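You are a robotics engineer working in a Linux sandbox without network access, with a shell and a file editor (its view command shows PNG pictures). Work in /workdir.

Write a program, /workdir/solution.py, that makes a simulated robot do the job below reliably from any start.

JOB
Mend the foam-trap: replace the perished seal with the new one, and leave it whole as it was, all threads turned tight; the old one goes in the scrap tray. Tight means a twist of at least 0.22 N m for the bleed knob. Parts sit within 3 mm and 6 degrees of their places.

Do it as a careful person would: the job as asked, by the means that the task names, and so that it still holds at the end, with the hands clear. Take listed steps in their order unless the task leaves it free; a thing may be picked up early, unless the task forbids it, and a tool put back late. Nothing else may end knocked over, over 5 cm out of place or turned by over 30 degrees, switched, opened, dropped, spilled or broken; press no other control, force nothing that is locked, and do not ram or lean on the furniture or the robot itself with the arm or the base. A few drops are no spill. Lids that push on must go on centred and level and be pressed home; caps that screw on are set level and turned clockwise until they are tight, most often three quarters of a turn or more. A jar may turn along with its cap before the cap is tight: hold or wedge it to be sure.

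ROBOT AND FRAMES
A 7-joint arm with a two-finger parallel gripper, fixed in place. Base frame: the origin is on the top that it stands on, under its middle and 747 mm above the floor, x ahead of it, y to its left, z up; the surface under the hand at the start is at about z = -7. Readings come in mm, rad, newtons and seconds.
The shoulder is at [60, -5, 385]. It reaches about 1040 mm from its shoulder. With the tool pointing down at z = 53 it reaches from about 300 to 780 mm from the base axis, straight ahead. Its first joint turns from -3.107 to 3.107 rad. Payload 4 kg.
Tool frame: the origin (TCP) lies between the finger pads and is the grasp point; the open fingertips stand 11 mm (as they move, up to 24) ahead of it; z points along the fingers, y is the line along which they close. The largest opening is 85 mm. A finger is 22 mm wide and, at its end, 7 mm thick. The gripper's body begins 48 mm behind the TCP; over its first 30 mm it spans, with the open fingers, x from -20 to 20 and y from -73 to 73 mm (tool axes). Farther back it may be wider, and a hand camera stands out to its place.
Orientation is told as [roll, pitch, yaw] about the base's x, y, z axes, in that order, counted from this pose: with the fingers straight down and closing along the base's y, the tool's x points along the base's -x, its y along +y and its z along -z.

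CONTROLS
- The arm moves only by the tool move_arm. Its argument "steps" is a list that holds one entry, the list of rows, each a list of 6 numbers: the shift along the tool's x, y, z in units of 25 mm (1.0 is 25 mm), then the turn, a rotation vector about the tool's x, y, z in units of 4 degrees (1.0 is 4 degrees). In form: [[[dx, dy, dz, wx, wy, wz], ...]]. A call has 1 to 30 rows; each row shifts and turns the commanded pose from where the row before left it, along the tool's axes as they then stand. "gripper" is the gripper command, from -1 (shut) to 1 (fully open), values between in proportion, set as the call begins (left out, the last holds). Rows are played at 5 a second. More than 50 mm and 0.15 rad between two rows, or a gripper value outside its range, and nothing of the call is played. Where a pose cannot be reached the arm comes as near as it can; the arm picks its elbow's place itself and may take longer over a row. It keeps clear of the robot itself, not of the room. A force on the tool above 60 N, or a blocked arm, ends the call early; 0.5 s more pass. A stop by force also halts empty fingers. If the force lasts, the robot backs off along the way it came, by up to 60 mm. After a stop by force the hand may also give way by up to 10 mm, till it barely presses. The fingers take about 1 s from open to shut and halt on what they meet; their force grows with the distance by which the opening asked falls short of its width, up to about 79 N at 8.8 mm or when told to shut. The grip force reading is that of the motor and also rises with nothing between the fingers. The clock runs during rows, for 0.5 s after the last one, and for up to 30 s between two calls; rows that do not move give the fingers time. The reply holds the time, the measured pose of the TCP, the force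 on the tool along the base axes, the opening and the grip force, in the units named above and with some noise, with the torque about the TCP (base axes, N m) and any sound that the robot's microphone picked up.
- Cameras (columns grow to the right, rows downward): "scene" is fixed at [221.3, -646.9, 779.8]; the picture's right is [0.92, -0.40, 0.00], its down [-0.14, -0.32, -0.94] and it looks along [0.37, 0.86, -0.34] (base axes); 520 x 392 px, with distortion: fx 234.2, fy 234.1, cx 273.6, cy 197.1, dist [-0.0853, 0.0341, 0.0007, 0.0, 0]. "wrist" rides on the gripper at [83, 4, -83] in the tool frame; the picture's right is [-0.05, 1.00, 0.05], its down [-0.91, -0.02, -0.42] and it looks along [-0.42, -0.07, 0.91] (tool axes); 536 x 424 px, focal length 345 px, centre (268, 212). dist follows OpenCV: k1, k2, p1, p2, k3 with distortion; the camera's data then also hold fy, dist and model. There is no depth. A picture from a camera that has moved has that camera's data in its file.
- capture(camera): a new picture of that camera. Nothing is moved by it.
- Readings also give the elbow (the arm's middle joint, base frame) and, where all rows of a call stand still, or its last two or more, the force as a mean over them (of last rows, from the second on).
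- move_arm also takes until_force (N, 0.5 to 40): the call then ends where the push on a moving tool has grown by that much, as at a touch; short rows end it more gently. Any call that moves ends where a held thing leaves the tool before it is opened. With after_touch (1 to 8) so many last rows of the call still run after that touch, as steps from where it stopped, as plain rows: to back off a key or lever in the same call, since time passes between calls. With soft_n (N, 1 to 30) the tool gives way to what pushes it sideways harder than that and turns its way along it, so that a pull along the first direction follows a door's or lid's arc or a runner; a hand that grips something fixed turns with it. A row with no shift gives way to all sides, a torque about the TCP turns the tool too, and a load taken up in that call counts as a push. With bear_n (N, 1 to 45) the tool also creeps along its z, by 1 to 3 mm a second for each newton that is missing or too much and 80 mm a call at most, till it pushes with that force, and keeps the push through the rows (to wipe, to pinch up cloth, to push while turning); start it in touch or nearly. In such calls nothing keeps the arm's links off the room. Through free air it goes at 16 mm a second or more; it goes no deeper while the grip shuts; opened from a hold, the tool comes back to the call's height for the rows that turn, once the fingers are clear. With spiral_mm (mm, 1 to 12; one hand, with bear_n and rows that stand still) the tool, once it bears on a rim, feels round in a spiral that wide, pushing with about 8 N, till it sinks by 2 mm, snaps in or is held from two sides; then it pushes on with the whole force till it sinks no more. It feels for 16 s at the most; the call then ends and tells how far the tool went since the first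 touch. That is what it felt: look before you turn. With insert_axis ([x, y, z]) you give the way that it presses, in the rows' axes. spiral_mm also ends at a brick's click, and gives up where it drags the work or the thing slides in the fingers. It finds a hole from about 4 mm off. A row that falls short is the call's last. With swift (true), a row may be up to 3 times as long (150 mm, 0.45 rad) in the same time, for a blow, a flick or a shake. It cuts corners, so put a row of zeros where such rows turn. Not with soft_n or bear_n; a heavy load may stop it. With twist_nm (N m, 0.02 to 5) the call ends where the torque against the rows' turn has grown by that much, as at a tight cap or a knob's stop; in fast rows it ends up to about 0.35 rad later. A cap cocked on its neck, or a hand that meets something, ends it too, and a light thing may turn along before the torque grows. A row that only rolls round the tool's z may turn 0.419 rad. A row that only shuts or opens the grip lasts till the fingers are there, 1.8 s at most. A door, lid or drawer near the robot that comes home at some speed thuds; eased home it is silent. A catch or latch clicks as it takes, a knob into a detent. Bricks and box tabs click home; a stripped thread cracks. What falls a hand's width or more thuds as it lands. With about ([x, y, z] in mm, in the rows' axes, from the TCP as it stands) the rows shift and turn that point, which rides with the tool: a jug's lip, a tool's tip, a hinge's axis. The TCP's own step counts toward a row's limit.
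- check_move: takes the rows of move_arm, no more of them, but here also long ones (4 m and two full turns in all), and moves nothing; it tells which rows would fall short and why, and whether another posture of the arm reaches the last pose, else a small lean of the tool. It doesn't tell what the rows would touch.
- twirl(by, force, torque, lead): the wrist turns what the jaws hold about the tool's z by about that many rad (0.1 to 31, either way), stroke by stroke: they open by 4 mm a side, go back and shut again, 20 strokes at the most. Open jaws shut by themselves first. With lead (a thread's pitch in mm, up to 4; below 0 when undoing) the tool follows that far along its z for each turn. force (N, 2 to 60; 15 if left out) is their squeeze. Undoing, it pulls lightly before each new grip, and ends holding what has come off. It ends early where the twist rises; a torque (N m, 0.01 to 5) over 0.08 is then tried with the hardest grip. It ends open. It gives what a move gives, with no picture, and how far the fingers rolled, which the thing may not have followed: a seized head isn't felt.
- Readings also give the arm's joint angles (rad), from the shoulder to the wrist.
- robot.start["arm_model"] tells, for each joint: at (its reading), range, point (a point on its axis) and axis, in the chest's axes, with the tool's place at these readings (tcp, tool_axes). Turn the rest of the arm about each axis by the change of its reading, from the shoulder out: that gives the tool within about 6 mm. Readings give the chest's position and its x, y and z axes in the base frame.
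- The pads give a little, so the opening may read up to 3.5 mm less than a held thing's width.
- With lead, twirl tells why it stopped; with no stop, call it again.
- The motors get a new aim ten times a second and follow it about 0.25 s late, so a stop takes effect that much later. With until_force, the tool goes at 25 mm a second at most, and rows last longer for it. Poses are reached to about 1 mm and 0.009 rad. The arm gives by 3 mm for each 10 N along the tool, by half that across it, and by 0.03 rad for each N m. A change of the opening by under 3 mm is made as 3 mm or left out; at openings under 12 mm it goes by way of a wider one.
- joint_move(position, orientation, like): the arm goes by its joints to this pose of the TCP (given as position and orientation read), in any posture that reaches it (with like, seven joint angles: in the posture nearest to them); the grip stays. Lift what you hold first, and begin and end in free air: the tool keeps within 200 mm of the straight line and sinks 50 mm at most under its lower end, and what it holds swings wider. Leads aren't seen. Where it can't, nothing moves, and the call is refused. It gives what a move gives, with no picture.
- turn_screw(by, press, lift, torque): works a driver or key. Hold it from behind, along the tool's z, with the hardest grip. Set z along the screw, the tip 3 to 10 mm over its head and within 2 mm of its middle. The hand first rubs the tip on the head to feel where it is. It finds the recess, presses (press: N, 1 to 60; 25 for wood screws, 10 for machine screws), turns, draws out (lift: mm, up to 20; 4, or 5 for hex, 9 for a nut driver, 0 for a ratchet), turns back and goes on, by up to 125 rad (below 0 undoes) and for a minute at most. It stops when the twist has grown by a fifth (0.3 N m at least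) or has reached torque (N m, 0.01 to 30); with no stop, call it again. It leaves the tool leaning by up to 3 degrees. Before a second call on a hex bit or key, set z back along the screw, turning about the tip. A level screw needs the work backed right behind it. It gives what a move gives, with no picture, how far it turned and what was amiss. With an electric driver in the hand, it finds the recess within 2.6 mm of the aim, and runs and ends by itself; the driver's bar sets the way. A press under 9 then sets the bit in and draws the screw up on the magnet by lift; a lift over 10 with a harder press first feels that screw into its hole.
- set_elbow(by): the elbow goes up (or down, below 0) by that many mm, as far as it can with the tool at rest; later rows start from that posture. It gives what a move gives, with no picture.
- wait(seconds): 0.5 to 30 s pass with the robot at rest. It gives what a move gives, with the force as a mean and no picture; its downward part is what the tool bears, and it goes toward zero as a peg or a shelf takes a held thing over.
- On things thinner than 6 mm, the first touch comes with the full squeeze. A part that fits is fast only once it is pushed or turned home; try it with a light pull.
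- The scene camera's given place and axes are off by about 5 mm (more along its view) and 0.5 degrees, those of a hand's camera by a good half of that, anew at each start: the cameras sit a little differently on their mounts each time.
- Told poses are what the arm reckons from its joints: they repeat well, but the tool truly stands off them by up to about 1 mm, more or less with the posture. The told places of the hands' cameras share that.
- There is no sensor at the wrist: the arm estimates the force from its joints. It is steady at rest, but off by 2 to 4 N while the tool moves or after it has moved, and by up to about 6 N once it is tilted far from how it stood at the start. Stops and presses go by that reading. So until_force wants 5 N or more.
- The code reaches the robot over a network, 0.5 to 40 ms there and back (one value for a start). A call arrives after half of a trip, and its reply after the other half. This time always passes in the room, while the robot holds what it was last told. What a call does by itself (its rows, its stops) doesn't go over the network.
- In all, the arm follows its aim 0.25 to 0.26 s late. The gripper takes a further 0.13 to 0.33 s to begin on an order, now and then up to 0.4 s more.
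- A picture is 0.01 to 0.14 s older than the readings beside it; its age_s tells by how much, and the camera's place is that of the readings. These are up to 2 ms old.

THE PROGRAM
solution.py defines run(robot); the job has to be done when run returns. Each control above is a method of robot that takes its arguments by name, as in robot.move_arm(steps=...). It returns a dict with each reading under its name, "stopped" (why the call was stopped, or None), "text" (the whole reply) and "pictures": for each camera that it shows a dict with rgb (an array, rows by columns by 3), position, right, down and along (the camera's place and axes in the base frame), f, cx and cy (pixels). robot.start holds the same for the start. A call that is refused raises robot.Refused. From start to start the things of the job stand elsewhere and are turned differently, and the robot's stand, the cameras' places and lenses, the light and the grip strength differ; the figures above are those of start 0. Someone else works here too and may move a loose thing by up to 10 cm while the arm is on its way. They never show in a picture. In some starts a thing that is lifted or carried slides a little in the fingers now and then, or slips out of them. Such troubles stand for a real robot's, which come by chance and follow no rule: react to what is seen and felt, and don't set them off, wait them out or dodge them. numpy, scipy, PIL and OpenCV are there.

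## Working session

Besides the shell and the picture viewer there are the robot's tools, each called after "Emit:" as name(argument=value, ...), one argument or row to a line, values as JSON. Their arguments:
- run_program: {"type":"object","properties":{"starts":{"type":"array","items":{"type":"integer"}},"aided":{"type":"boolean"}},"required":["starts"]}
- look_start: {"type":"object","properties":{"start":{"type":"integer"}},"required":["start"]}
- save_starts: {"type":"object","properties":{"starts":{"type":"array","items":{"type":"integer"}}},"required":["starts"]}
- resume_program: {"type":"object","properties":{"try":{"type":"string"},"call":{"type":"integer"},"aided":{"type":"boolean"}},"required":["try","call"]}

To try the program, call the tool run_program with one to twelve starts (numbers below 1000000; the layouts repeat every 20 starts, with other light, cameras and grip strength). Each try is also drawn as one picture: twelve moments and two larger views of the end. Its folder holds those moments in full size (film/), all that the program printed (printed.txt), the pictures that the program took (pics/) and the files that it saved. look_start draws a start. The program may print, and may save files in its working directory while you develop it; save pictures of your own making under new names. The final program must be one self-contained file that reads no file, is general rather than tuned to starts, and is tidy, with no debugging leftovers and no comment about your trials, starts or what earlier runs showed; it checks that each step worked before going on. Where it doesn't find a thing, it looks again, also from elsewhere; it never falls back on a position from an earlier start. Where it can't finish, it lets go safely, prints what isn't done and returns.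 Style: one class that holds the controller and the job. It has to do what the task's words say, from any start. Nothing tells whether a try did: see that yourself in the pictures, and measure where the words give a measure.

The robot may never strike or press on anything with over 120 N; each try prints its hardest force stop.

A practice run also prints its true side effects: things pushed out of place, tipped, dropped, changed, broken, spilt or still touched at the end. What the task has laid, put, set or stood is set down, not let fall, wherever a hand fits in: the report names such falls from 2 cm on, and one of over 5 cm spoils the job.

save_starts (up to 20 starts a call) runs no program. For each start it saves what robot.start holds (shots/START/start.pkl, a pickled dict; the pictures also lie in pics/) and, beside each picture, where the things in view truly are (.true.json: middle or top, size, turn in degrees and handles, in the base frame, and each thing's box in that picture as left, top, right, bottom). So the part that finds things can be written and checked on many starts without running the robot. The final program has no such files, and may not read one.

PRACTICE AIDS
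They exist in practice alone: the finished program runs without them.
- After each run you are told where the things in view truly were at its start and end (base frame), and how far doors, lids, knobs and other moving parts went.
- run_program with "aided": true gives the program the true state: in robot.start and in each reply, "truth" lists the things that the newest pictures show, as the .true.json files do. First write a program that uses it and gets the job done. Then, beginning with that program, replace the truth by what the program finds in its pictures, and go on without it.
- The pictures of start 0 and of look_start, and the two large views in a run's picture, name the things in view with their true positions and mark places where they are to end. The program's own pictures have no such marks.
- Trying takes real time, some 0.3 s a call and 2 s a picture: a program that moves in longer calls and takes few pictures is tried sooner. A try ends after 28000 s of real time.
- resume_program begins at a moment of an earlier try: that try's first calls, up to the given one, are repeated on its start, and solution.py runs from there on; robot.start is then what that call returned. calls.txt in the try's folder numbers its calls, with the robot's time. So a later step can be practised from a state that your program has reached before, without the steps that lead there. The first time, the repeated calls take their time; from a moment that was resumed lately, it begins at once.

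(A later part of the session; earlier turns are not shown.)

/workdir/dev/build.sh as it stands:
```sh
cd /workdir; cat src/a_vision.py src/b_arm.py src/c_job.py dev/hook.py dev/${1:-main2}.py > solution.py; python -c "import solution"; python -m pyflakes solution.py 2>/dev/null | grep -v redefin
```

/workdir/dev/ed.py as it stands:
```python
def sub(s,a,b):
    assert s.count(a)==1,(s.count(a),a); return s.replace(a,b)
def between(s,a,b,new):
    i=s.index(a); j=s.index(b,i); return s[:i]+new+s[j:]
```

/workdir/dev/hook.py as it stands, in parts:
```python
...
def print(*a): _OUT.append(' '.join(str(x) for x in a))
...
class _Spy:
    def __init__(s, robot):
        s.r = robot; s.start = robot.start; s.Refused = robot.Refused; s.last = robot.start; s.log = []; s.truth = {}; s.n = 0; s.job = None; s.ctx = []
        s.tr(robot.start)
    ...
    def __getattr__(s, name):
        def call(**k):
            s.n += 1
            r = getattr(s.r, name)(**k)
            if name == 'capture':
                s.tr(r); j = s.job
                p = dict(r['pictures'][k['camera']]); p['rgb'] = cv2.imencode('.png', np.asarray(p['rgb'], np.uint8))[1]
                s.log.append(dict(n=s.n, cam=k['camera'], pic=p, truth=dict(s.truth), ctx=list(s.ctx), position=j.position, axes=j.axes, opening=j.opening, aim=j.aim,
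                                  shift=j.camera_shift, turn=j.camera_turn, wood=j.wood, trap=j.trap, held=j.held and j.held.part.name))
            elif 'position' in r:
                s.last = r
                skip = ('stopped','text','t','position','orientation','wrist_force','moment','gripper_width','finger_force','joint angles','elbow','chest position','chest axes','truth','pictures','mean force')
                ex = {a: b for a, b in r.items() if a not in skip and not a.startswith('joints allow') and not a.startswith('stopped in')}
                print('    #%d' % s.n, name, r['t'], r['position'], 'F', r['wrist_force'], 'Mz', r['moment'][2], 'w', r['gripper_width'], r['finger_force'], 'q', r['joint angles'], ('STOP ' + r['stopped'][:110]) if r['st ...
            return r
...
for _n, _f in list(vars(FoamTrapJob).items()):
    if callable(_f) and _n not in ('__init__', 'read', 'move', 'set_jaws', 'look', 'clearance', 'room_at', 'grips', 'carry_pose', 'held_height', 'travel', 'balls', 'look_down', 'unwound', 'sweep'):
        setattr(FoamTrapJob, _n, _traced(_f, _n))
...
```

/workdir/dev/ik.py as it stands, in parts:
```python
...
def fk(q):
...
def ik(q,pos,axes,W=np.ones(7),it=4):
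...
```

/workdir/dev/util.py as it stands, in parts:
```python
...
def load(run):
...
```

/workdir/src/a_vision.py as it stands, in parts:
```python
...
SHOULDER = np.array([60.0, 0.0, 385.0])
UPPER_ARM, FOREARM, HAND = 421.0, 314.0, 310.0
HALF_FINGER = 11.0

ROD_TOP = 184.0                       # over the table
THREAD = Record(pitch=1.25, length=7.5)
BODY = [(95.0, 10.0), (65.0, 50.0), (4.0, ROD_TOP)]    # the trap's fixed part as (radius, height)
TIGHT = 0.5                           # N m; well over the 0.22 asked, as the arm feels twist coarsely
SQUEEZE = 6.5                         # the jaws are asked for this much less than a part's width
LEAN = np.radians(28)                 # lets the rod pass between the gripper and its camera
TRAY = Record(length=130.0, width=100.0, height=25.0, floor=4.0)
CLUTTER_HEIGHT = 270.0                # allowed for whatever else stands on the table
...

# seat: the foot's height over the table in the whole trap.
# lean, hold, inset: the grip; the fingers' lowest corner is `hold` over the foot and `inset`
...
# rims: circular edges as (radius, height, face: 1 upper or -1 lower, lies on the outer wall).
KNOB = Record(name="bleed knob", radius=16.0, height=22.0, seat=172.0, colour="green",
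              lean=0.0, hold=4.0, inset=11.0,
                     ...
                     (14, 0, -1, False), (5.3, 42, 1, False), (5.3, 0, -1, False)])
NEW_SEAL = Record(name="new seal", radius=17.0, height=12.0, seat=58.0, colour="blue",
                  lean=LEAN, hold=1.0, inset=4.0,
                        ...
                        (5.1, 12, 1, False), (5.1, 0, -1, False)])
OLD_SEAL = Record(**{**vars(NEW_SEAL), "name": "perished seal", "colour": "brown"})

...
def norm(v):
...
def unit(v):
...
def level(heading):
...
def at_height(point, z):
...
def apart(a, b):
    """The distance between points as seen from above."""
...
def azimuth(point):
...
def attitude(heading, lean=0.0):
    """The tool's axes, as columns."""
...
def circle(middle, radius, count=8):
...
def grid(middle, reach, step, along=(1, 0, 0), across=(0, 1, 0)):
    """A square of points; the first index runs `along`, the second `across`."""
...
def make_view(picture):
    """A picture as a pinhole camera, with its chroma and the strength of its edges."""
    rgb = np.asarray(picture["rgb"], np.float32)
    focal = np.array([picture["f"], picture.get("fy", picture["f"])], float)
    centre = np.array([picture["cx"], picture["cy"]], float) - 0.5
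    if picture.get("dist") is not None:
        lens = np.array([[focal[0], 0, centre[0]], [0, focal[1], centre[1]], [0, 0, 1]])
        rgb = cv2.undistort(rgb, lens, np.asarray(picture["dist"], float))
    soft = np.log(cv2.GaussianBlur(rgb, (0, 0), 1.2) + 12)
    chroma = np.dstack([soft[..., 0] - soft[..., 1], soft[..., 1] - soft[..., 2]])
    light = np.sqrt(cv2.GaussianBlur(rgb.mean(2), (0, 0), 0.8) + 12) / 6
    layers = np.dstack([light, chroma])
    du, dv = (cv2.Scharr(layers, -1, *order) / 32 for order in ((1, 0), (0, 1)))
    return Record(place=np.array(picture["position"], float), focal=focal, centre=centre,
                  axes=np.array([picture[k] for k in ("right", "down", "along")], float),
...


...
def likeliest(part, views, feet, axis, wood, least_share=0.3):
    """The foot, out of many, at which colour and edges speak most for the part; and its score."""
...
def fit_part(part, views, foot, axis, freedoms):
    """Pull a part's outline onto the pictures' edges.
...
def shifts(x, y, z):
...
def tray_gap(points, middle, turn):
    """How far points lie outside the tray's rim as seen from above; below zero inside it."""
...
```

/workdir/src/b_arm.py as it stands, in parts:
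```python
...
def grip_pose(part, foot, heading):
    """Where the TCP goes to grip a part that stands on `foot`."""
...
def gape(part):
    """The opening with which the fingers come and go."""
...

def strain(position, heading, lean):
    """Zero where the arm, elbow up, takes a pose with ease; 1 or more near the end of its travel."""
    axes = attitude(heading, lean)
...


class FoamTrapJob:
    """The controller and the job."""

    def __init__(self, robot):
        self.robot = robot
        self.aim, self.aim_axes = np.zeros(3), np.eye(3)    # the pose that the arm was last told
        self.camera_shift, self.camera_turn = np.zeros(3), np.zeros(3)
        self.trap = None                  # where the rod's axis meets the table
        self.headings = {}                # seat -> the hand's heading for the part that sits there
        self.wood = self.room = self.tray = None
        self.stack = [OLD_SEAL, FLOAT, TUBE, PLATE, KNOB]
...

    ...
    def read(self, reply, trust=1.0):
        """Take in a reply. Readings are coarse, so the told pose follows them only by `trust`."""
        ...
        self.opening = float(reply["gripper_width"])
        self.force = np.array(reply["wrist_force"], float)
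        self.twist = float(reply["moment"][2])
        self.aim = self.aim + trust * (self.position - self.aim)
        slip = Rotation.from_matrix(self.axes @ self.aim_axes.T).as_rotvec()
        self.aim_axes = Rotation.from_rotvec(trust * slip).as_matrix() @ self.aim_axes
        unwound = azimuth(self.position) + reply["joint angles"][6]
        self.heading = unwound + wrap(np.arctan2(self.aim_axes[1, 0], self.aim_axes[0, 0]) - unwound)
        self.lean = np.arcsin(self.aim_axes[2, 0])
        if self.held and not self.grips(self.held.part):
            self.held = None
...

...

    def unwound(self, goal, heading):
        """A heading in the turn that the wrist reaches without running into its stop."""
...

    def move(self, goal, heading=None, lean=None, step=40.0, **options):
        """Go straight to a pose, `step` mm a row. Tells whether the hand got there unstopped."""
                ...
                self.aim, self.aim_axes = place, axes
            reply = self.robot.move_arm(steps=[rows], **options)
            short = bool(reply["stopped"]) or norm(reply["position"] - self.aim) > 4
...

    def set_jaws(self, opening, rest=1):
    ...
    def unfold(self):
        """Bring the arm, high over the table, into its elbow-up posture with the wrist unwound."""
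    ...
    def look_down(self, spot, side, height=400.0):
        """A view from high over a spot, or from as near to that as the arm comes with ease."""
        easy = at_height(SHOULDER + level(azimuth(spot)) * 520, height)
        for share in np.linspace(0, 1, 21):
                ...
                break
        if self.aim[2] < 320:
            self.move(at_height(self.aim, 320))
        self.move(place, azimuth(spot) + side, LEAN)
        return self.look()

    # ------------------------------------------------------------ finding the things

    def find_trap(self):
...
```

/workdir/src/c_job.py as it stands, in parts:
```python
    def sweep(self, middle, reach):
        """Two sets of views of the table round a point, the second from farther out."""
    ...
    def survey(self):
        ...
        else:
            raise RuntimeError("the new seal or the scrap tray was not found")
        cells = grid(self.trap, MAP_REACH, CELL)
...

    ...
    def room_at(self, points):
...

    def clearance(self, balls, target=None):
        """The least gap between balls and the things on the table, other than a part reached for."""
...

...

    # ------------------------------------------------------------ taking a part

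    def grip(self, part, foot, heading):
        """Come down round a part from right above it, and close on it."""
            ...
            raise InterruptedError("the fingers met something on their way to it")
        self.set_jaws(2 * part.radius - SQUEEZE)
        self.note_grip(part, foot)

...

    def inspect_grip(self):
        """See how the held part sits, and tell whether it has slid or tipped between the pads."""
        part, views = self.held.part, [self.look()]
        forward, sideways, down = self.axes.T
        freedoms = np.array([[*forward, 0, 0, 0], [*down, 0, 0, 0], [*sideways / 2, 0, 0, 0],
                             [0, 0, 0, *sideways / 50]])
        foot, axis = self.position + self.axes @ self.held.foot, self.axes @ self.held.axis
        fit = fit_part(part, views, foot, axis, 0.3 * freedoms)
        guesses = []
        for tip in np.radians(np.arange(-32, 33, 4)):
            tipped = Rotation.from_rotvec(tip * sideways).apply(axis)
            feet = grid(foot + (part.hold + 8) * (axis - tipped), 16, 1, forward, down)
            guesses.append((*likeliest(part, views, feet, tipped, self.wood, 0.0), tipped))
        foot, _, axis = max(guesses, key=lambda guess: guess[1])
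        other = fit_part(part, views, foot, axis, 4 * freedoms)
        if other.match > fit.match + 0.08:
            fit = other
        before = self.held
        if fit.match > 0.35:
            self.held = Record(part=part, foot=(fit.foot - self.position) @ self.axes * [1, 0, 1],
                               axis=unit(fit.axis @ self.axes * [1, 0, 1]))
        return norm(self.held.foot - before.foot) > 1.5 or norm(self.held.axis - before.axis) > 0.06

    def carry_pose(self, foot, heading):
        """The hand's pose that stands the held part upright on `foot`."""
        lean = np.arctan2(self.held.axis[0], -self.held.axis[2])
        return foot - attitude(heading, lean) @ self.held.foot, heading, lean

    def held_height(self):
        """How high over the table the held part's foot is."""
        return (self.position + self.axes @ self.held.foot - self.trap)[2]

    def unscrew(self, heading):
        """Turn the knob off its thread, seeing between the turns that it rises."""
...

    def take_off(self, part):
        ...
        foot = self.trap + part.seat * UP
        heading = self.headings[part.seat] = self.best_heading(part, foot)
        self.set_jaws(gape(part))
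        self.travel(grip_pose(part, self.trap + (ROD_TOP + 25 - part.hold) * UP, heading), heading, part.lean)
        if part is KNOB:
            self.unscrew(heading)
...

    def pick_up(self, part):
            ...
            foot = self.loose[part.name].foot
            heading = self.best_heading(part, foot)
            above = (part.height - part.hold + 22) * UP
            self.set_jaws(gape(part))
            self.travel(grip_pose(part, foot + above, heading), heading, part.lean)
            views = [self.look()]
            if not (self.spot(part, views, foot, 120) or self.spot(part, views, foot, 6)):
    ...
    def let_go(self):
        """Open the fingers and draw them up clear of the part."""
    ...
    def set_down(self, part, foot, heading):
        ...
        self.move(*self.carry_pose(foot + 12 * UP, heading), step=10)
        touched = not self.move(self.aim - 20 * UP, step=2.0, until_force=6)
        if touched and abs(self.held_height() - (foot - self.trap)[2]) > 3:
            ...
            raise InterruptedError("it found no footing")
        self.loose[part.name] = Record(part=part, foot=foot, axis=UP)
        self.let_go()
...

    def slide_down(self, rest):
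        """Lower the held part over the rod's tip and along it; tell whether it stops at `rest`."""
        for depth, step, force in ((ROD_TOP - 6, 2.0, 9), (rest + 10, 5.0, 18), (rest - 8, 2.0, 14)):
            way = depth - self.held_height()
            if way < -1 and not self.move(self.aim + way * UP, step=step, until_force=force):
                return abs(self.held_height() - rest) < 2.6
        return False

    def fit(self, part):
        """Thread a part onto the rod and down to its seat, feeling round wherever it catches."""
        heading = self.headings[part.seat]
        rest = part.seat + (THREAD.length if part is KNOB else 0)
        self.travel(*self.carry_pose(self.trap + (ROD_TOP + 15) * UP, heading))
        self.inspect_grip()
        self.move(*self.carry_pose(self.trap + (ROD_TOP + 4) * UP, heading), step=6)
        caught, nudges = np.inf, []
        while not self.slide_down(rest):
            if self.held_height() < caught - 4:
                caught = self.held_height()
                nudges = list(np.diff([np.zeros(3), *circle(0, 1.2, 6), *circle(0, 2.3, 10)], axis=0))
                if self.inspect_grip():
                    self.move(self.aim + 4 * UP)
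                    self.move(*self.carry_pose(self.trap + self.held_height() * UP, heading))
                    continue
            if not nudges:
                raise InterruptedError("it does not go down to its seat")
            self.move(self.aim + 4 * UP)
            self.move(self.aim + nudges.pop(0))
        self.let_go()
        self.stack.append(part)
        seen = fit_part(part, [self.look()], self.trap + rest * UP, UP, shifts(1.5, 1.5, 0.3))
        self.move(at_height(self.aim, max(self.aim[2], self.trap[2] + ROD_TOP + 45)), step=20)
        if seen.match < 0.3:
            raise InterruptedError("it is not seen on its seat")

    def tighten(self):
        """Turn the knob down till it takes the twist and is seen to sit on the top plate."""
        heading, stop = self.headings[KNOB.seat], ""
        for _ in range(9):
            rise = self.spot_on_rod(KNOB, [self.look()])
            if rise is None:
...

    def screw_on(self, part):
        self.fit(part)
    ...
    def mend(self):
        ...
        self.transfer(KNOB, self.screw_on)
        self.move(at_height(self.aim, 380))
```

```bash
cd /workdir && cp -r src dev/src_v15 && cat > /tmp/e.py <<'E'
import sys; sys.path.insert(0,'dev')
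from ed import *
s=open('src/a_vision.py').read()
s=sub(s,"UPPER_ARM, FOREARM, HAND = 421.0, 314.0, 310.0\nHALF_FINGER = 11.0\n","HALF_FINGER = 11.0\nHIGH = 380.0                          # at this height the hand passes over everything\n")
s=sub(s,"SQUEEZE = 6.5                         # the jaws are asked for this much less than a part's width\n","")
s=between(s,"# seat: the foot's","OLD_SEAL = ",'''# seat, slack: the foot's height over the table in the whole trap, and how far over that it may
#   be felt to stop without there being anything else that it could have caught on.
# lean, hold, inset, squeeze: the grip; the fingers' lowest corner is `hold` over the foot and
#   `inset` behind the axis, and they are asked for `squeeze` less than the part's width.
# rims: circular edges as (radius, height, face: 1 upper or -1 lower, lies on the outer wall).
KNOB = Record(name="bleed knob", radius=15.8, height=22.0, seat=172.0, slack=5.0, colour="green",
              lean=0.0, hold=4.0, inset=11.0, squeeze=6.5,
              rims=[(15.8, 5, -1, True), (15.8, 19.7, 1, True), (13.9, 22, 1, False)])
PLATE = Record(name="top plate", radius=28.0, height=18.0, seat=154.0, slack=3.5, colour="black",
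               lean=0.0, hold=3.0, inset=11.0, squeeze=6.5,
               rims=[(28, 6, -1, True), (28, 18, 1, True), (4.3, 18, 1, False)])
TUBE = Record(name="sight tube", radius=25.5, height=110.0, seat=50.0, slack=4.5, colour="clear",
              lean=0.0, hold=78.0, inset=11.0, squeeze=6.5,
              rims=[(25.5, 0, -1, True), (25.5, 110, 1, True),
                    (22.2, 0, -1, False), (22.2, 110, 1, False)])
FLOAT = Record(name="float", radius=18.0, height=42.0, seat=70.0, slack=10.0, colour="red",
               lean=LEAN, hold=8.0, inset=7.0, squeeze=6.5,
               rims=[(18, 4, -1, True), (18, 38, 1, True), (14, 42, 1, False),
                     (14, 0, -1, False), (5.3, 42, 1, False), (5.3, 0, -1, False)])
NEW_SEAL = Record(name="new seal", radius=17.0, height=12.0, seat=58.0, slack=10.0, colour="blue",
                  lean=LEAN, hold=1.0, inset=4.0, squeeze=3.5,
                  rims=[(17, 0, -1, True), (17, 12, 1, True),
                        (5.1, 12, 1, False), (5.1, 0, -1, False)])
''')
open('src/a_vision.py','w').write(s)

s=open('src/b_arm.py').read()
s=between(s,"def strain(","class FoamTrapJob",'''def stages(start, end, step):
    """Poses (position, heading, lean), a row apart, that lead from `start` to `end`."""
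    turn = abs(end[1] - start[1]) + abs(end[2] - start[2])
    count = int(np.ceil(max(norm(end[0] - start[0]) / step, turn / 0.12, 1)))
    return list(zip(*(np.linspace(first, last, count + 1)[1:] for first, last in zip(start, end))))


def follow(model, joints, position, heading, lean):
    """The arm's joint angles at a pose close by, reached by their least motion; and its elbow."""
    points = np.vstack([model["point"], model["tcp"]]) + SHOULDER[2] * UP
    axes = unit(np.vstack([model["axis"], model["tool_axes"]]))
    for index, change in enumerate(joints - model["at"]):
        turn = cv2.Rodrigues(change * axes[index])[0].T
        points[index:] = points[index] + (points[index:] - points[index]) @ turn
        axes[index:] = axes[index:] @ turn
    way = np.append((position - points[7]) / 1000, cv2.Rodrigues(attitude(heading, lean) @ axes[7:])[0])
    effects = np.hstack([np.cross(axes[:7], points[7] - points[:7]) / 1000, axes[:7]])
    return joints + effects @ np.linalg.solve(effects.T @ effects + 1e-4 * np.eye(6), way), points[3]


''')
s=sub(s,"        self.robot = robot\n","        self.robot = robot\n        self.model = robot.start[\"arm_model\"]\n")
s=sub(s,"        self.headings = {}                # seat -> the hand's heading for the part that sits there\n","")
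s=between(s,"        self.force = np.array","        self.aim = self.aim + trust",'''        self.grip_force = float(reply["finger_force"])
        self.joints = np.array(reply["joint angles"], float)
''')
s=sub(s,'reply["joint angles"][6]','self.joints[6]')
s=between(s,"        if self.held and not self.grips","    def unwound",'''        stop = reply["stopped"] or ""
        if self.held and ("left the tool" in stop or not self.grips(self.held.part)):
            self.held = None
            raise InterruptedError("it left the fingers")
        return stop

    def grips(self, part):
        return self.grip_force > 6 and -3 < self.opening - 2 * part.radius < 2

''')
s=between(s,"    def move(self","            reply = self.robot.move_arm(steps=[rows]",'''    def strain(self, path):
        """Zero where the arm follows a path with ease; about 1 at a joint's stop, with the elbow or
        wrist straight, or with the elbow far out to the side."""
        joints, pose, strains = self.joints, (self.aim, self.heading, self.lean), []
        low, high = np.transpose(self.model["range"])
        for goal, heading, lean in path:
            for pose in stages(pose, (goal, self.unwound(goal, heading), lean), 40.0):
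                joints, elbow = follow(self.model, joints, *pose)
                margin = np.minimum(joints - low, high - joints).min()
                swing = abs((elbow - SHOULDER) @ level(azimuth(pose[0]) + np.pi / 2))
                strains.append(max(0.0, (0.35 - margin) / 0.3, (0.6 - joints[3]) / 0.4,
                                   (0.5 - joints[5]) / 0.45, (swing - 170) / 180))
        return (max(strains) + strains[-1]) / 2

    def move(self, goal, heading=None, lean=None, step=40.0, **options):
        """Go straight to a pose, `step` mm a row. Tells whether the hand got there unstopped."""
        heading = self.heading if heading is None else self.unwound(goal, heading)
        lean = self.lean if lean is None else lean
        start, turn = self.aim, abs(heading - self.heading) + abs(lean - self.lean)
        poses = stages((start, self.heading, self.lean), (goal, heading, lean), step)
        for first in range(0, len(poses), 30):
            rows = []
            for place, *angles in poses[first:first + 30]:
                axes = attitude(*angles)
                rotation = Rotation.from_matrix(self.aim_axes.T @ axes).as_rotvec(degrees=True)
                rows.append(np.append((place - self.aim) @ self.aim_axes / 25, rotation / 4).tolist())
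                self.aim, self.aim_axes = place, axes
''')
s=between(s,"        easy = at_height(SHOULDER","        return self.look()",'''        if self.aim[2] < 320:
            self.move(at_height(self.aim, 320))
        easy, heading = at_height(SHOULDER + level(azimuth(spot)) * 520, height), azimuth(spot) + side
        place = min(np.linspace(at_height(spot, height), easy, 9),
                    key=lambda place: max(self.strain([(place, heading, LEAN)]), 0.5) + apart(place, spot) / 900)
        self.move(place, heading, LEAN)
''')
open('src/b_arm.py','w').write(s)

s=open('src/c_job.py').read()
s=between(s,"    def clearance(self","    # ------------------------------------------------------------ taking a part",'''    def gaps(self, balls, target=None):
        """How far each ball is beside and above each thing on the table but a part reached for."""
        middles = balls[..., :3]
        things = [(self.room_at(middles), CLUTTER_HEIGHT),
                  (np.abs(tray_gap(middles, self.tray.middle, self.tray.turn)), TRAY.height)]
        if target not in self.stack:
            tiers = BODY + [(part.radius, part.seat + part.height) for part in self.stack]
            things += [(apart(middles, self.trap) - radius, top) for radius, top in tiers]
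        things += [(apart(middles, thing.foot) - thing.part.radius, thing.part.height)
                   for thing in self.loose.values() if thing.part is not target]
        rise = middles[..., 2] - self.trap[2]
        return np.array([(beside, rise - top) for beside, top in things]).swapaxes(0, 1) - balls[..., 3]

    def best_heading(self, part, foot):
        """The heading for a grip that leaves the hand most room and strains the arm least."""
        on_rod = apart(foot, self.trap) < 1
        entry = at_height(foot, self.trap[2] + (ROD_TOP + 15 if on_rod else 50))

        def cost(heading):
            pose = (grip_pose(part, foot, heading), heading, part.lean)
            balls = self.balls(*pose, gape(part))
            gap = (self.room_at(balls[:, :3]) - balls[:, 3] if on_rod else self.gaps(balls, part).max(0)).min()
            effort = self.strain(self.route(grip_pose(part, entry, heading), *pose[1:]) + [pose])
            return (effort + (max(0.0, 30 - gap) / 22) ** 2 - min(self.room_at(balls[:, :3]).min(), 150) / 1000
                    + 0.03 * abs(self.unwound(foot, heading) - self.heading) + 0.05 * abs(heading - azimuth(foot)))

        return min(azimuth(foot) + np.linspace(-2.5, 2.5, 21), key=cost)

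    def free_spot(self):
        """A place near the trap, in easy reach, with room all round."""
        spots = grid(self.trap, 320, 10)
        gaps = [self.room_at(spots) - 130, apart(spots, self.trap) - 175,
                tray_gap(spots, self.tray.middle, self.tray.turn) - 90]
        gaps += [apart(spots, thing.foot) - 115 for thing in self.loose.values()]
        merit = (np.minimum(gaps, 0).sum(0) - np.maximum(np.abs(apart(spots, SHOULDER) - 520) - 90, 0)
                 - (apart(spots, self.trap) / 110) ** 4)
        return spots.reshape(-1, 3)[merit.argmax()]

    def route(self, goal, heading, lean):
        """The corners of a path over what is in the way: a low one, unless the arm would strain."""
        places = np.linspace(at_height(self.aim, 0), at_height(goal, 0), 25)
        poses = list(zip(places, np.linspace(self.heading, self.unwound(goal, heading), 25),
                         np.linspace(self.lean, lean, 25)))
        beside, above = self.gaps(np.array([self.balls(*pose, self.opening) for pose in poses]))
        heights = np.maximum(np.linspace(self.aim[2], goal[2], 25), ((beside < 12) * (12 - above)).max((0, 2)))
        if not self.held:
            heights[:] = heights.max()
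        corners = [0]
        while corners[-1] < 24:
            ahead = np.arange(corners[-1] + 1, 25)
            slopes = (heights[ahead] - heights[corners[-1]] - 4) / (ahead - corners[-1])
            corners.append(ahead[slopes.argmax()])
        low = [(at_height(places[i], heights[i]), *poses[i][1:]) for i in corners]
        low = low[int(heights[0] == self.aim[2]):] + [(goal, heading, lean)] * int(heights[-1] > goal[2])
        high = [(at_height(places[i], HIGH), *poses[i][1:]) for i in (0, 24)] + [(goal, heading, lean)]
        effort = self.strain(low)
        return high if effort > 0.7 and self.strain(high) < effort - 0.2 else low

    def travel(self, goal, heading, lean):
        """Go to a pose clear of everything; if the arm falls short, unfold it and go again."""
        if not all(self.move(*corner) for corner in self.route(goal, heading, lean)):
            self.move(at_height(self.aim, max(self.aim[2], HIGH)))
            self.unfold()
            if not all(self.move(*corner) for corner in self.route(goal, heading, lean)):
                raise RuntimeError("the arm does not reach where it has to")

''')
s=sub(s,"        self.set_jaws(2 * part.radius - SQUEEZE)\n","""        self.set_jaws(2 * part.radius - part.squeeze)
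        if self.grip_force < 16:
            self.set_jaws(2 * part.radius - part.squeeze - 3)
""")
s=between(s,"    def inspect_grip","    def carry_pose",'''    def inspect_grip(self):
        """See how the held part sits, and tell whether it has slid or tipped between the pads.

        One picture tells a shift across the line of sight well, but depth and tip poorly: those
        are taken from it only where the part has plainly moved.
        """
        part, views = self.held.part, [self.look()]
        foot, axis, sideways = self.held_foot(), self.axes @ self.held.axis, self.axes[:, 1]
        ray = unit(foot + part.height * axis - views[0].place)
        across = np.cross(sideways, ray)
        freedoms = np.array([[*across, 0, 0, 0], [*sideways / 2, 0, 0, 0], [*ray, 0, 0, 0],
                             [0, 0, 0, *sideways / 80]])
        guess, _ = likeliest(part, views, grid(foot, 4, 0.5, across, sideways / 3), axis, self.wood, 0.0)
        fit = fit_part(part, views, guess, axis, freedoms[:2])
        if norm(fit.foot - foot) > 2 or fit.match < 0.5:
            guesses = []
            for tip in np.radians(np.arange(-12, 13, 3)):
                tipped = Rotation.from_rotvec(tip * sideways).apply(axis)
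                feet = grid(foot + (part.hold + 8) * (axis - tipped), 14, 1, across, ray)
                guess, score = likeliest(part, views, feet, tipped, self.wood, 0.0)
                guesses.append((score * (1 - abs(tip)), guess, tipped))
            other = fit_part(part, views, *max(guesses, key=lambda guess: guess[0])[1:], 2 * freedoms)
            if other.match > fit.match + 0.2:
                fit = other
        if fit.match < 0.3:
            return False
        self.held = Record(part=part, foot=(fit.foot - self.position) @ self.axes * [1, 0, 1],
                           axis=unit(fit.axis @ self.axes * [1, 0, 1]))
        return norm(self.held_foot() - foot) > 1.2 or norm(fit.axis - axis) > 0.05

''')
s=between(s,"    def held_height","    def unscrew",'''    def held_foot(self):
        return self.position + self.axes @ self.held.foot

    def held_height(self):
        """How high over the table the held part's foot is."""
        return self.held_foot()[2] - self.trap[2]

''')
s=sub(s,'''        heading = self.headings[part.seat] = self.best_heading(part, foot)
        self.set_jaws(gape(part))
''','''        self.set_jaws(gape(part))
        heading = self.best_heading(part, foot)
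''')
s=sub(s,'''            heading = self.best_heading(part, foot)
            above = (part.height - part.hold + 22) * UP
            self.set_jaws(gape(part))
''','''            above = (part.height - part.hold + 22) * UP
            self.set_jaws(gape(part))
            heading = self.best_heading(part, foot)
''')
s=between(s,"        touched = not self.move(self.aim - 20","        self.loose[part.name] = Record(part=part, foot=foot, axis=UP)",'''        if self.move(self.aim - 22 * UP, step=2.0, until_force=6) or (self.held_foot() - foot)[2] > 9:
            raise InterruptedError("it found no footing")
''')
s=between(s,"    def slide_down","    def screw_on",'''    def slide_down(self, rest):
        """Lower the held part over the rod's tip and along it; tell whether it stops at `rest`."""
        for depth, step, force in ((ROD_TOP - 9, 2.0, 9), (rest + 10, 5.0, 16), (rest - 12, 2.0, 12)):
            way = depth - self.held_height()
            if way < -1 and not self.move(self.aim + way * UP, step=step, until_force=force):
                return self.held_height() < rest + self.held.part.slack
        return False

    def thread_bites(self):
        """Start the held knob on its thread, and tell by a light pull whether that has taken."""
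        foot, heading = self.aim + self.aim_axes @ self.held.foot, self.heading
        self.move(*self.carry_pose(foot, heading - 1.0))
        if not self.move(self.aim + 7 * UP, step=1.5, until_force=10):
            return True
        self.move(*self.carry_pose(foot + 3 * UP, heading))
        return False

    def fit(self, part):
        """Thread a part onto the rod and down to its seat, feeling round wherever it catches."""
        rest = part.seat + (THREAD.length if part is KNOB else 0)
        heading = self.best_heading(part, self.trap + rest * UP)
        self.travel(*self.carry_pose(self.trap + (ROD_TOP + 20) * UP, heading))
        self.inspect_grip()
        self.move(*self.carry_pose(self.trap + (ROD_TOP + 6) * UP, heading), step=6)
        caught, nudges = np.inf, []
        while not (self.slide_down(rest) and (part is not KNOB or self.thread_bites())):
            afresh = self.held_height() < caught - 4
            if afresh:
                caught = self.held_height()
                nudges = list(np.diff([np.zeros(3), *circle(0, 1.1, 6), *circle(0, 2.2, 11)], axis=0))
            self.move(self.aim + 4 * UP)
            if afresh and self.inspect_grip():
                self.move(*self.carry_pose(self.trap + self.held_height() * UP, heading))
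            elif nudges:
                self.move(self.aim + nudges.pop(0))
            else:
                raise InterruptedError("it does not go down to its seat")
        self.let_go()
        self.stack.append(part)
        seen = fit_part(part, [self.look()], self.trap + rest * UP, UP, shifts(1.5, 1.5, 0.3))
        self.move(at_height(self.aim, max(self.aim[2], self.trap[2] + ROD_TOP + 45)), step=20)
        if seen.match < 0.3:
            raise InterruptedError("it is not seen on its seat")

    def tighten(self):
        """Turn the knob down till it takes the twist and is seen to sit on the top plate."""
        heading, stop = azimuth(self.trap), ""
        for _ in range(9):
            rise = self.spot_on_rod(KNOB, [self.look()])
            if rise is None:
                raise InterruptedError("it is not on the rod")
            if "rose to the torque" in stop and rise < 2.5:
                self.set_jaws(gape(KNOB))
                return
            self.move(grip_pose(KNOB, self.trap + (KNOB.seat + rise) * UP, heading), heading, 0.0, step=15)
            stop = self.read(self.robot.twirl(by=20, force=30, torque=TIGHT, lead=THREAD.pitch))
        raise InterruptedError("it does not turn tight")

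''')
s=sub(s,"self.move(at_height(self.aim, 380))","self.move(at_height(self.aim, HIGH))")
open('src/c_job.py','w').write(s)

s=open('dev/hook.py').read()
s=sub(s,"'clearance', ","'gaps', 'strain', 'route', 'held_foot', ")
s=sub(s,"s.start = robot.start;","s.start = {'arm_model': None, **robot.start};")
open('dev/hook.py','w').write(s)
E
python /tmp/e.py && sh dev/build.sh && cat > dev/fake.py <<'E'
# kinematic dry run of the job on all layouts
import sys,json,glob,pickle,time; sys.path.insert(0,'/workdir/dev')
import numpy as np
from util import load,view_of
from ik import fk,ik
from scipy.spatial.transform import Rotation
import types
S=types.ModuleType('S'); exec(''.join(open('src/%s.py'%f).read() for f in('a_vision','b_arm','c_job')),S.__dict__)
from multiprocessing import Pool
UP=S.UP
class Fake:
    Refused=ZeroDivisionError
    def __init__(s,start): s.q=np.array(start['joint angles']); s.w=85; s.p,s.R=fk(s.q)[:2]; s.rec=[]; s.start={**start,**s.reply()}; s.tag=''; s.short=0; s.t=0
    def reply(s,stop=None):
        p,R,ps,_=fk(s.q)
        return {'position':p,'orientation':Rotation.from_matrix(R@S.FINGERS_DOWN).as_euler('xyz'),'gripper_width':s.w,'finger_force':30,'joint angles':s.q,'stopped':stop}
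    def move_arm(s,steps,gripper=None,**k):
        if gripper is not None: s.w=(gripper+1)*42.5
        s.t+=0.5
        for r in steps[0]:
            r=np.array(r); s.p=s.p+s.R@r[:3]*25; s.R=s.R@Rotation.from_rotvec(r[3:]*4,degrees=True).as_matrix(); s.t+=0.2
            s.q=ik(s.q,s.p,s.R); p,R,ps,_=fk(s.q)
            s.rec.append((s.tag,abs((ps[3]-S.SHOULDER)@S.level(S.azimuth(p)+np.pi/2)),ps[3][2],s.q[5],s.q[3],abs(s.q[6]),p[2]*(s.job.held is not None)))
            if np.linalg.norm(p-s.p)>4 or np.abs(R-s.R).max()>0.05: s.p,s.R=p,R; s.short+=1; return s.reply('short')
        return s.reply()
    def joint_move(s,position,orientation,like):
        s.p=np.array(position); s.R=Rotation.from_euler('xyz',orientation).as_matrix()@S.FINGERS_DOWN; s.q=ik(np.array(like),s.p,s.R,it=30); return s.reply()
def layout(n):
    T={}
    for f in glob.glob(f'shots/{n}/**/*.true.json',recursive=True):
        j=json.load(open(f))
        for t in (j if isinstance(j,list) else j.get('things',j)): T[t['name']]=t
    return T
class J(S.FoamTrapJob):
    def look(s): return None
    def grips(s,p): return True
    def spot(s,*a): return True
    def spot_tray(s,*a): return True
    def inspect_grip(s): return False
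    def spot_on_rod(s,*a): return 0.0
    def unscrew(s,h): s.grip(S.KNOB,s.trap+179.5*UP,h)
    def tighten(s): pass
    def thread_bites(s): return True
    def slide_down(s,rest): s.move(s.aim+(rest-s.held_height())*UP); return True
    def set_down(s,part,foot,heading):
        s.move(*s.carry_pose(foot,heading)); s.loose[part.name]=S.Record(part=part,foot=foot,axis=UP); s.let_go()
    def best_heading(s,part,foot,*a):
        t=time.time(); h=super().best_heading(part,foot,*a); s.robot.tag=part.name; s.dt=max(s.dt,time.time()-t)
        if part.lean or abs(h-S.azimuth(foot))>0.3: s.sides.append('%s%.0f:%.1f'%(part.name[0],S.apart(foot,S.SHOULDER)/10,h-S.azimuth(foot)))
        return h
S.fit_part=lambda *a:S.Record(match=1)
def one(n):
    T=layout(n%20); r=Fake(pickle.load(open(f'shots/{n%20}/start.pkl','rb'))); j=r.job=J(r); j.sides=[]; j.dt=0
    j.trap=np.array(T['bleed knob']['centre'])-183*UP; t=T['scrap tray']
    j.tray=S.Record(middle=S.at_height(t.get('centre',t.get('top')),j.trap[2]),turn=np.radians(t.get('turn',t.get('yaw',0))),score=1)
    f=np.array(T['seal']['centre'])-6*UP; j.loose['new seal']=S.Record(part=S.NEW_SEAL,foot=f,axis=UP)
    j.room=np.full((301,301),300.0)
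    for d in glob.glob('runs/*/snap.pkl'):
        sn=pickle.load(open(d,'rb'))
        if int(d.split('start')[1].split('/')[0])%20==n%20 and sn: j.room=pickle.loads(sn[max(sn)])['room'].astype(float)
    j.unfold(); r.tag='cal'; o=S.azimuth(j.trap)
    for side in(0.7,-0.7): j.look_down(j.trap+50*S.level(o+2*side),side,360)
    for h,side,lean in ((300,-2.3,0),(230,-2.3,0),(230,-1.6,S.LEAN),(230,-.8,0),(230,.8,0),(230,1.6,S.LEAN),(230,2.3,0),(300,.8,0),(230,0,0)): j.move(j.trap+h*UP,o+side,lean)
    r.tag='survey'; next(j.sweep(j.trap,150))
    j.find_trap=j.calibrate=j.survey=lambda:None
    try: j.mend(); e=''
    except RuntimeError as x: e=str(x)
    a=np.array([x[1:] for x in r.rec]); tg=lambda i:r.rec[i][0][:3]
    return '%2d short%d lat%.0f(%s) ez%.0f q6 %.2f(%s) q4 %.2f-%.2f q7 %.1f zheld%.0f t%.0f dt%.1f '%(n,r.short,a[:,0].max(),tg(a[:,0].argmax()),a[:,1].min(),a[:,2].min(),tg(a[:,2].argmin()),a[:,3].min(),a[:,3].max(),a[:,4].max(),a[:,5].max(),r.t,j.dt)+' '.join(j.sides)+e
if __name__=='__main__':
    for l in Pool(4).map(one,range(20)): print(l)
E
nproc; time python dev/fake.py
```

```text
2
python3.13: can't open file '/workdir/dev/fake.py': [Errno 2] No such file or directory
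real	0m0.011s
user	0m0.004s
sys	0m0.007s
```

```bash
cd /workdir && echo 'true' >> dev/build.sh && cat > dev/fake.py <<'E'
# kinematic dry run of the job on all layouts
import sys,json,glob,pickle,time; sys.path.insert(0,'/workdir/dev')
import numpy as np
from ik import fk,ik
from scipy.spatial.transform import Rotation
import types
S=types.ModuleType('S'); exec(''.join(open('src/%s.py'%f).read() for f in('a_vision','b_arm','c_job')),S.__dict__)
from multiprocessing import Pool
UP=S.UP
class Fake:
    Refused=ZeroDivisionError
    def __init__(s,start): s.q=np.array(start['joint angles']); s.w=85; s.p,s.R=fk(s.q)[:2]; s.rec=[]; s.start={**start,**s.reply()}; s.tag=''; s.short=0; s.t=0
    def reply(s,stop=None):
        p,R,ps,_=fk(s.q)
        return {'position':p,'orientation':Rotation.from_matrix(R@S.FINGERS_DOWN).as_euler('xyz'),'gripper_width':s.w,'finger_force':30,'joint angles':s.q,'stopped':stop}
    def move_arm(s,steps,gripper=None,**k):
        if gripper is not None: s.w=(gripper+1)*42.5
        s.t+=0.5
        for r in steps[0]:
            r=np.array(r); s.p=s.p+s.R@r[:3]*25; s.R=s.R@Rotation.from_rotvec(r[3:]*4,degrees=True).as_matrix(); s.t+=0.2
            s.q=ik(s.q,s.p,s.R); p,R,ps,_=fk(s.q)
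            s.rec.append((s.tag,abs((ps[3]-S.SHOULDER)@S.level(S.azimuth(p)+np.pi/2)),ps[3][2],s.q[5],s.q[3],abs(s.q[6]),p[2]*(s.job.held is not None)))
            if np.linalg.norm(p-s.p)>4 or np.abs(R-s.R).max()>0.05: s.p,s.R=p,R; s.short+=1; return s.reply('short')
        return s.reply()
    def joint_move(s,position,orientation,like):
        s.p=np.array(position); s.R=Rotation.from_euler('xyz',orientation).as_matrix()@S.FINGERS_DOWN; s.q=ik(np.array(like),s.p,s.R,it=30); return s.reply()
def layout(n):
    T={}
    for f in glob.glob(f'shots/{n}/**/*.true.json',recursive=True):
        j=json.load(open(f))
        for t in (j if isinstance(j,list) else j.get('things',j)): T[t['name']]=t
    return T
class J(S.FoamTrapJob):
    def look(s): return None
    def grips(s,p): return True
    def spot(s,*a): return True
    def spot_tray(s,*a): return True
    def inspect_grip(s): return False
    def spot_on_rod(s,*a): return 0.0
    def unscrew(s,h): s.grip(S.KNOB,s.trap+179.5*UP,h)
    def tighten(s): pass
    def thread_bites(s): return True
    def slide_down(s,rest): s.move(s.aim+(rest-s.held_height())*UP); return True
    def set_down(s,part,foot,heading):
        s.move(*s.carry_pose(foot,heading)); s.loose[part.name]=S.Record(part=part,foot=foot,axis=UP); s.let_go()
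    def best_heading(s,part,foot,*a):
        t=time.time(); h=super().best_heading(part,foot,*a); s.robot.tag=part.name; s.dt=max(s.dt,time.time()-t)
        if part.lean or abs(h-S.azimuth(foot))>0.3: s.sides.append('%s%.0f:%.1f'%(part.name[0],S.apart(foot,S.SHOULDER)/10,h-S.azimuth(foot)))
        return h
S.fit_part=lambda *a:S.Record(match=1)
def one(n):
    T=layout(n%20); r=Fake(pickle.load(open(f'shots/{n%20}/start.pkl','rb'))); j=r.job=J(r); j.sides=[]; j.dt=0
    j.trap=np.array(T['bleed knob']['centre'])-183*UP; t=T['scrap tray']
    j.tray=S.Record(middle=S.at_height(t.get('centre',t.get('top')),j.trap[2]),turn=np.radians(t.get('turn',t.get('yaw',0))),score=1)
    f=np.array(T['seal']['centre'])-6*UP; j.loose['new seal']=S.Record(part=S.NEW_SEAL,foot=f,axis=UP)
    j.room=np.full((301,301),300.0)
    for d in glob.glob('runs/*/snap.pkl'):
        sn=pickle.load(open(d,'rb'))
        if int(d.split('start')[1].split('/')[0])%20==n%20 and sn: j.room=pickle.loads(sn[max(sn)])['room'].astype(float)
    j.unfold(); r.tag='cal'; o=S.azimuth(j.trap)
    for side in(0.7,-0.7): j.look_down(j.trap+50*S.level(o+2*side),side,360)
    for h,side,lean in ((300,-2.3,0),(230,-2.3,0),(230,-1.6,S.LEAN),(230,-.8,0),(230,.8,0),(230,1.6,S.LEAN),(230,2.3,0),(300,.8,0),(230,0,0)): j.move(j.trap+h*UP,o+side,lean)
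    r.tag='survey'; next(j.sweep(j.trap,150))
    j.find_trap=j.calibrate=j.survey=lambda:None
    try: j.mend(); e=''
    except RuntimeError as x: e=str(x)
    a=np.array([x[1:] for x in r.rec]); tg=lambda i:r.rec[i][0][:3]
    return '%2d short%d lat%.0f(%s) ez%.0f q6 %.2f(%s) q4 %.2f-%.2f q7 %.1f zh%.0f t%.0f '%(n,r.short,a[:,0].max(),tg(a[:,0].argmax()),a[:,1].min(),a[:,2].min(),tg(a[:,2].argmin()),a[:,3].min(),a[:,3].max(),a[:,4].max(),a[:,5].max(),r.t)+' '.join(j.sides)+e+(' dt%.1f'%j.dt)*(n==0)
if __name__=='__main__':
    for l in Pool(2).map(one,range(20)): print(l)
E
time python dev/fake.py
```

```text
 0 short0 lat333(cal) ez562 q6 0.49(sig) q4 1.05-2.20 q7 2.6 zh296 t219 b44:1.0 s43:0.5 f38:-1.8 f43:-1.5 p38:-1.8 p57:-1.2 n53:-1.5 n38:-1.8 f43:-1.5 f38:-1.5 b44:0.8 dt0.3
 1 short0 lat273(cal) ez515 q6 0.49(top) q4 0.91-2.05 q7 2.2 zh380 t236 b47:1.2 t48:1.5 f44:-1.5 f59:-1.2 p44:-1.8 p67:1.0 n64:1.0 n44:-1.5 f59:-1.2 f44:-1.5 t48:1.5 b47:1.0
 2 short0 lat271(cal) ez469 q6 0.50(ble) q4 0.77-2.04 q7 2.5 zh380 t227 f45:-2.5 f57:1.8 p45:1.5 p72:1.0 n47:2.0 n45:1.8 f57:2.2 f45:1.8
 3 short0 lat236(cal) ez472 q6 0.51(ble) q4 0.85-2.14 q7 2.7 zh302 t224 f46:-2.5 f43:-2.5 p46:0.7 p70:1.2 n50:0.5 n46:1.0 f43:1.5 f46:0.7
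 4 short5 lat259(cal) ez574 q6 0.37(cal) q4 1.28-2.34 q7 2.7 zh380 t226 b32:-0.8 b46:0.8 t32:0.8 t43:2.0 s32:0.5 f32:-2.2 f51:1.5 p32:2.0 p57:1.0 n44:2.0 n32:2.0 f51:1.5 f32:2.0 t43:-0.8 b46:-0.5
 5 short0 lat365(cal) ez511 q6 0.39(new) q4 1.02-2.29 q7 2.8 zh295 t217 t43:0.8 f34:-1.8 f55:-2.0 p34:-1.8 p61:-1.2 n46:-1.2 n34:-1.8 f55:-2.0 f34:-1.8 t43:0.5
 6 short13 lat268(cal) ez465 q6 0.36(sur) q4 0.93-2.28 q7 2.3 zh304 t212 b49:1.0 t43:-2.5 s33:-1.5 f33:-2.5 f60:-1.7 p33:-2.5 p55:-2.2 n54:-2.2 n33:-2.5 f60:-1.7 f33:-2.5 t43:-2.5
 7 short0 lat351(cal) ez556 q6 0.25(per) q4 1.05-2.18 q7 2.7 zh296 t224 t43:0.5 f38:-1.5 f43:-1.5 p38:-1.5 p64:-0.5 n56:-0.5 n38:-1.5 f43:-1.5 f38:-1.5 t43:0.5
 8 short0 lat387(cal) ez465 q6 0.44(sig) q4 1.05-2.25 q7 2.9 zh301 t232 f34:-1.7 f50:-1.8 p34:1.8 p66:1.0 n54:2.0 n34:2.5 f50:2.0 f34:2.5 s43:-0.5 s34:-1.0 t44:-2.5
 9 short0 lat330(cal) ez451 q6 0.49(new) q4 0.68-2.17 q7 2.5 zh294 t219 b48:0.5 t53:1.0 f39:-1.5 f43:-1.8 p39:-1.5 p58:-2.2 n61:-1.0 n39:-1.5 f43:-1.8 f39:-1.5 t53:1.0 b48:0.8
10 short0 lat281(cal) ez484 q6 0.50(cal) q4 0.97-2.09 q7 2.5 zh297 t232 t44:2.0 f43:-2.0 f43:-2.5 p43:-2.2 p72:-0.8 n52:-2.5 n43:-1.8 f43:-2.5 f43:-2.0 t44:1.8
11 short0 lat243(cal) ez433 q6 0.50(ble) q4 0.76-1.91 q7 2.3 zh296 t224 b48:1.2 s43:1.8 f49:2.5 f59:2.0 p49:2.5 p69:1.2 n55:2.2 n49:2.5 f59:2.0 f49:2.5 s43:2.2 b48:1.2
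12 short0 lat321(cal) ez490 q6 0.50(cal) q4 0.74-2.11 q7 2.5 zh380 t225 f42:-1.5 f44:-1.5 p42:-1.5 p70:1.0 n58:-1.2 n42:-2.0 f44:-1.8 f42:-1.5
13 short0 lat319(cal) ez443 q6 0.50(cal) q4 0.66-2.11 q7 2.6 zh294 t218 f41:-1.5 f61:-1.0 p41:-1.5 p52:-1.5 n56:-2.5 n41:-1.5 f61:-1.0 f41:-1.5
14 short0 lat302(cal) ez445 q6 0.42(ble) q4 0.69-2.12 q7 2.5 zh380 t250 b44:1.5 t46:1.8 f41:-1.5 f59:1.2 p41:-1.5 p71:1.0 n55:2.5 n41:2.5 f59:2.0 f41:2.5 t46:-1.8 b44:-2.5
15 short0 lat381(cal) ez473 q6 0.35(per) q4 0.98-2.23 q7 2.9 zh296 t220 f36:-1.5 f55:-0.2 p36:-1.8 p57:-2.0 n37:-1.8 n36:-1.8 f55:-2.0 f36:-1.5 t43:0.5
16 short0 lat373(cal) ez470 q6 0.51(cal) q4 0.76-2.24 q7 2.8 zh304 t218 f36:-1.8 f52:-2.0 p36:-1.8 p67:-1.5 n62:-1.5 n36:-1.8 f52:-2.0 f36:-1.8
17 short0 lat288(cal) ez438 q6 0.49(ble) q4 0.74-2.10 q7 2.4 zh380 t241 b45:1.8 t46:2.0 f42:-1.8 f57:-1.2 p42:-1.8 p66:1.0 n60:2.0 n42:2.5 f57:-1.2 f42:-1.5 t46:1.5 b45:1.0
18 short0 lat192(per) ez486 q6 0.50(ble) q4 0.59-1.72 q7 2.4 zh298 t228 b48:1.2 t61:0.8 f61:-1.0 f53:-2.0 p61:-1.2 p40:-2.5 n49:-2.5 n61:-1.2 f53:-2.0 f61:-1.5 t61:0.8 b48:1.5
19 short0 lat228(per) ez467 q6 0.45(sig) q4 0.83-1.93 q7 2.4 zh301 t215 t61:-0.5 f55:2.2 f58:2.0 p55:2.2 p36:2.2 n50:2.5 n55:2.2 f58:2.0 f55:2.2 s43:1.5 t61:-0.5
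real	0m42.446s
user	1m16.380s
sys	0m0.143s
```

```bash
cd /workdir && cat > /tmp/t.py <<'E'
import sys; sys.path.insert(0,'dev')
from fake import *
L=S.LEAN
seqs={'b':((230,-.8,0),(230,-1.6,L),(230,-2.3,0),(300,-2.3,0),(300,.8,0),(230,.8,0),(230,1.6,L),(230,2.3,0)),
'c':((300,-2.3,0),(230,-2.3,0),(230,-1.6,L),(230,-.8,0),(300,.8,0),(230,2.3,0),(230,1.6,L),(230,.8,0)),
'd':((230,-.8,0),(230,-2.3,0),(230,-1.6,L),(300,-2.3,0),(300,.8,0),(230,2.3,0),(230,1.6,L),(230,.8,0)),
'e':((230,-.8,0),(300,-2.3,0),(230,-2.3,0),(230,-1.6,L),(230,1.6,L),(230,2.3,0),(300,.8,0),(230,.8,0)),
'f':((300,-2.3,0),(230,-2.3,0),(230,-.8,0),(230,-1.6,L),(300,.8,0),(230,2.3,0),(230,1.6,L),(230,.8,0)),
}
for k,seq in seqs.items():
  out=[]
  for n in (0,4,5,6,8,15,13,18):
    T=layout(n); r=Fake(pickle.load(open(f'shots/{n}/start.pkl','rb'))); j=r.job=J(r)
    j.trap=np.array(T['bleed knob']['centre'])-183*UP; j.unfold(); o=S.azimuth(j.trap)
    for side in(0.7,-0.7): j.look_down(j.trap+50*S.level(o+2*side),side,360)
    if k=='b' and n in(4,6): print(r.short,r.q.round(2))
    for h,side,lean in seq+((230,0,0),): j.move(j.trap+h*UP,o+side,lean)
    a=np.array([x[1:] for x in r.rec]); out.append('%d:s%d %.0f>%.0f q6 %.1f q7 %.1f'%(n,r.short,a[:,0].max(),a[-1,0],a[:,2].min(),a[:,4].max()))
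  print(k,' | '.join(out))
E
python /tmp/t.py
```

```text
0 [-2.73 -0.33 -1.28  2.18  0.04  0.7  -0.8 ]
0 [-2.61 -0.14 -1.49  2.15  0.36  0.73 -1.15]
b 0:s0 265>54 q6 0.5 q7 2.3 | 4:s8 218>108 q6 0.6 q7 1.5 | 5:s0 287>66 q6 0.5 q7 2.5 | 6:s9 358>277 q6 0.5 q7 1.5 | 8:s0 385>219 q6 0.5 q7 2.7 | 15:s0 378>212 q6 0.5 q7 2.7 | 13:s0 266>58 q6 0.5 q7 2.2 | 18:s0 175>9 q6 0.7 q7 2.1
c 0:s0 322>97 q6 0.5 q7 2.4 | 4:s9 238>22 q6 0.6 q7 1.5 | 5:s0 362>138 q6 0.5 q7 2.6 | 6:s9 268>187 q6 0.5 q7 1.5 | 8:s0 388>242 q6 0.5 q7 2.8 | 15:s0 383>231 q6 0.5 q7 2.8 | 13:s0 307>88 q6 0.5 q7 2.3 | 18:s0 183>14 q6 0.7 q7 2.1
d 0:s0 241>27 q6 0.5 q7 2.3 | 4:s9 231>46 q6 0.5 q7 1.5 | 5:s0 252>34 q6 0.5 q7 2.5 | 6:s9 339>189 q6 0.5 q7 1.5 | 8:s0 381>191 q6 0.5 q7 2.7 | 15:s0 374>183 q6 0.5 q7 2.7 | 13:s0 248>32 q6 0.5 q7 2.2 | 18:s0 172>1 q6 0.7 q7 2.1
e 0:s0 204>93 q6 -1.0 q7 2.7 | 4:s4 222>23 q6 0.3 q7 2.0 | 5:s1 344>237 q6 0.4 q7 2.5 | 6:s9 379>177 q6 0.5 q7 1.5 | 8:s1 341>228 q6 0.5 q7 2.7 | 15:s0 203>87 q6 -0.9 q7 2.7 | 13:s0 201>102 q6 -1.0 q7 2.7 | 18:s0 253>102 q6 0.3 q7 2.1
f 0:s0 303>76 q6 0.5 q7 2.4 | 4:s9 272>105 q6 0.5 q7 1.5 | 5:s0 338>103 q6 0.5 q7 2.6 | 6:s9 261>251 q6 0.5 q7 1.5 | 8:s0 387>224 q6 0.5 q7 2.8 | 15:s0 381>215 q6 0.5 q7 2.8 | 13:s0 294>74 q6 0.5 q7 2.3 | 18:s0 185>16 q6 0.7 q7 2.1
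```

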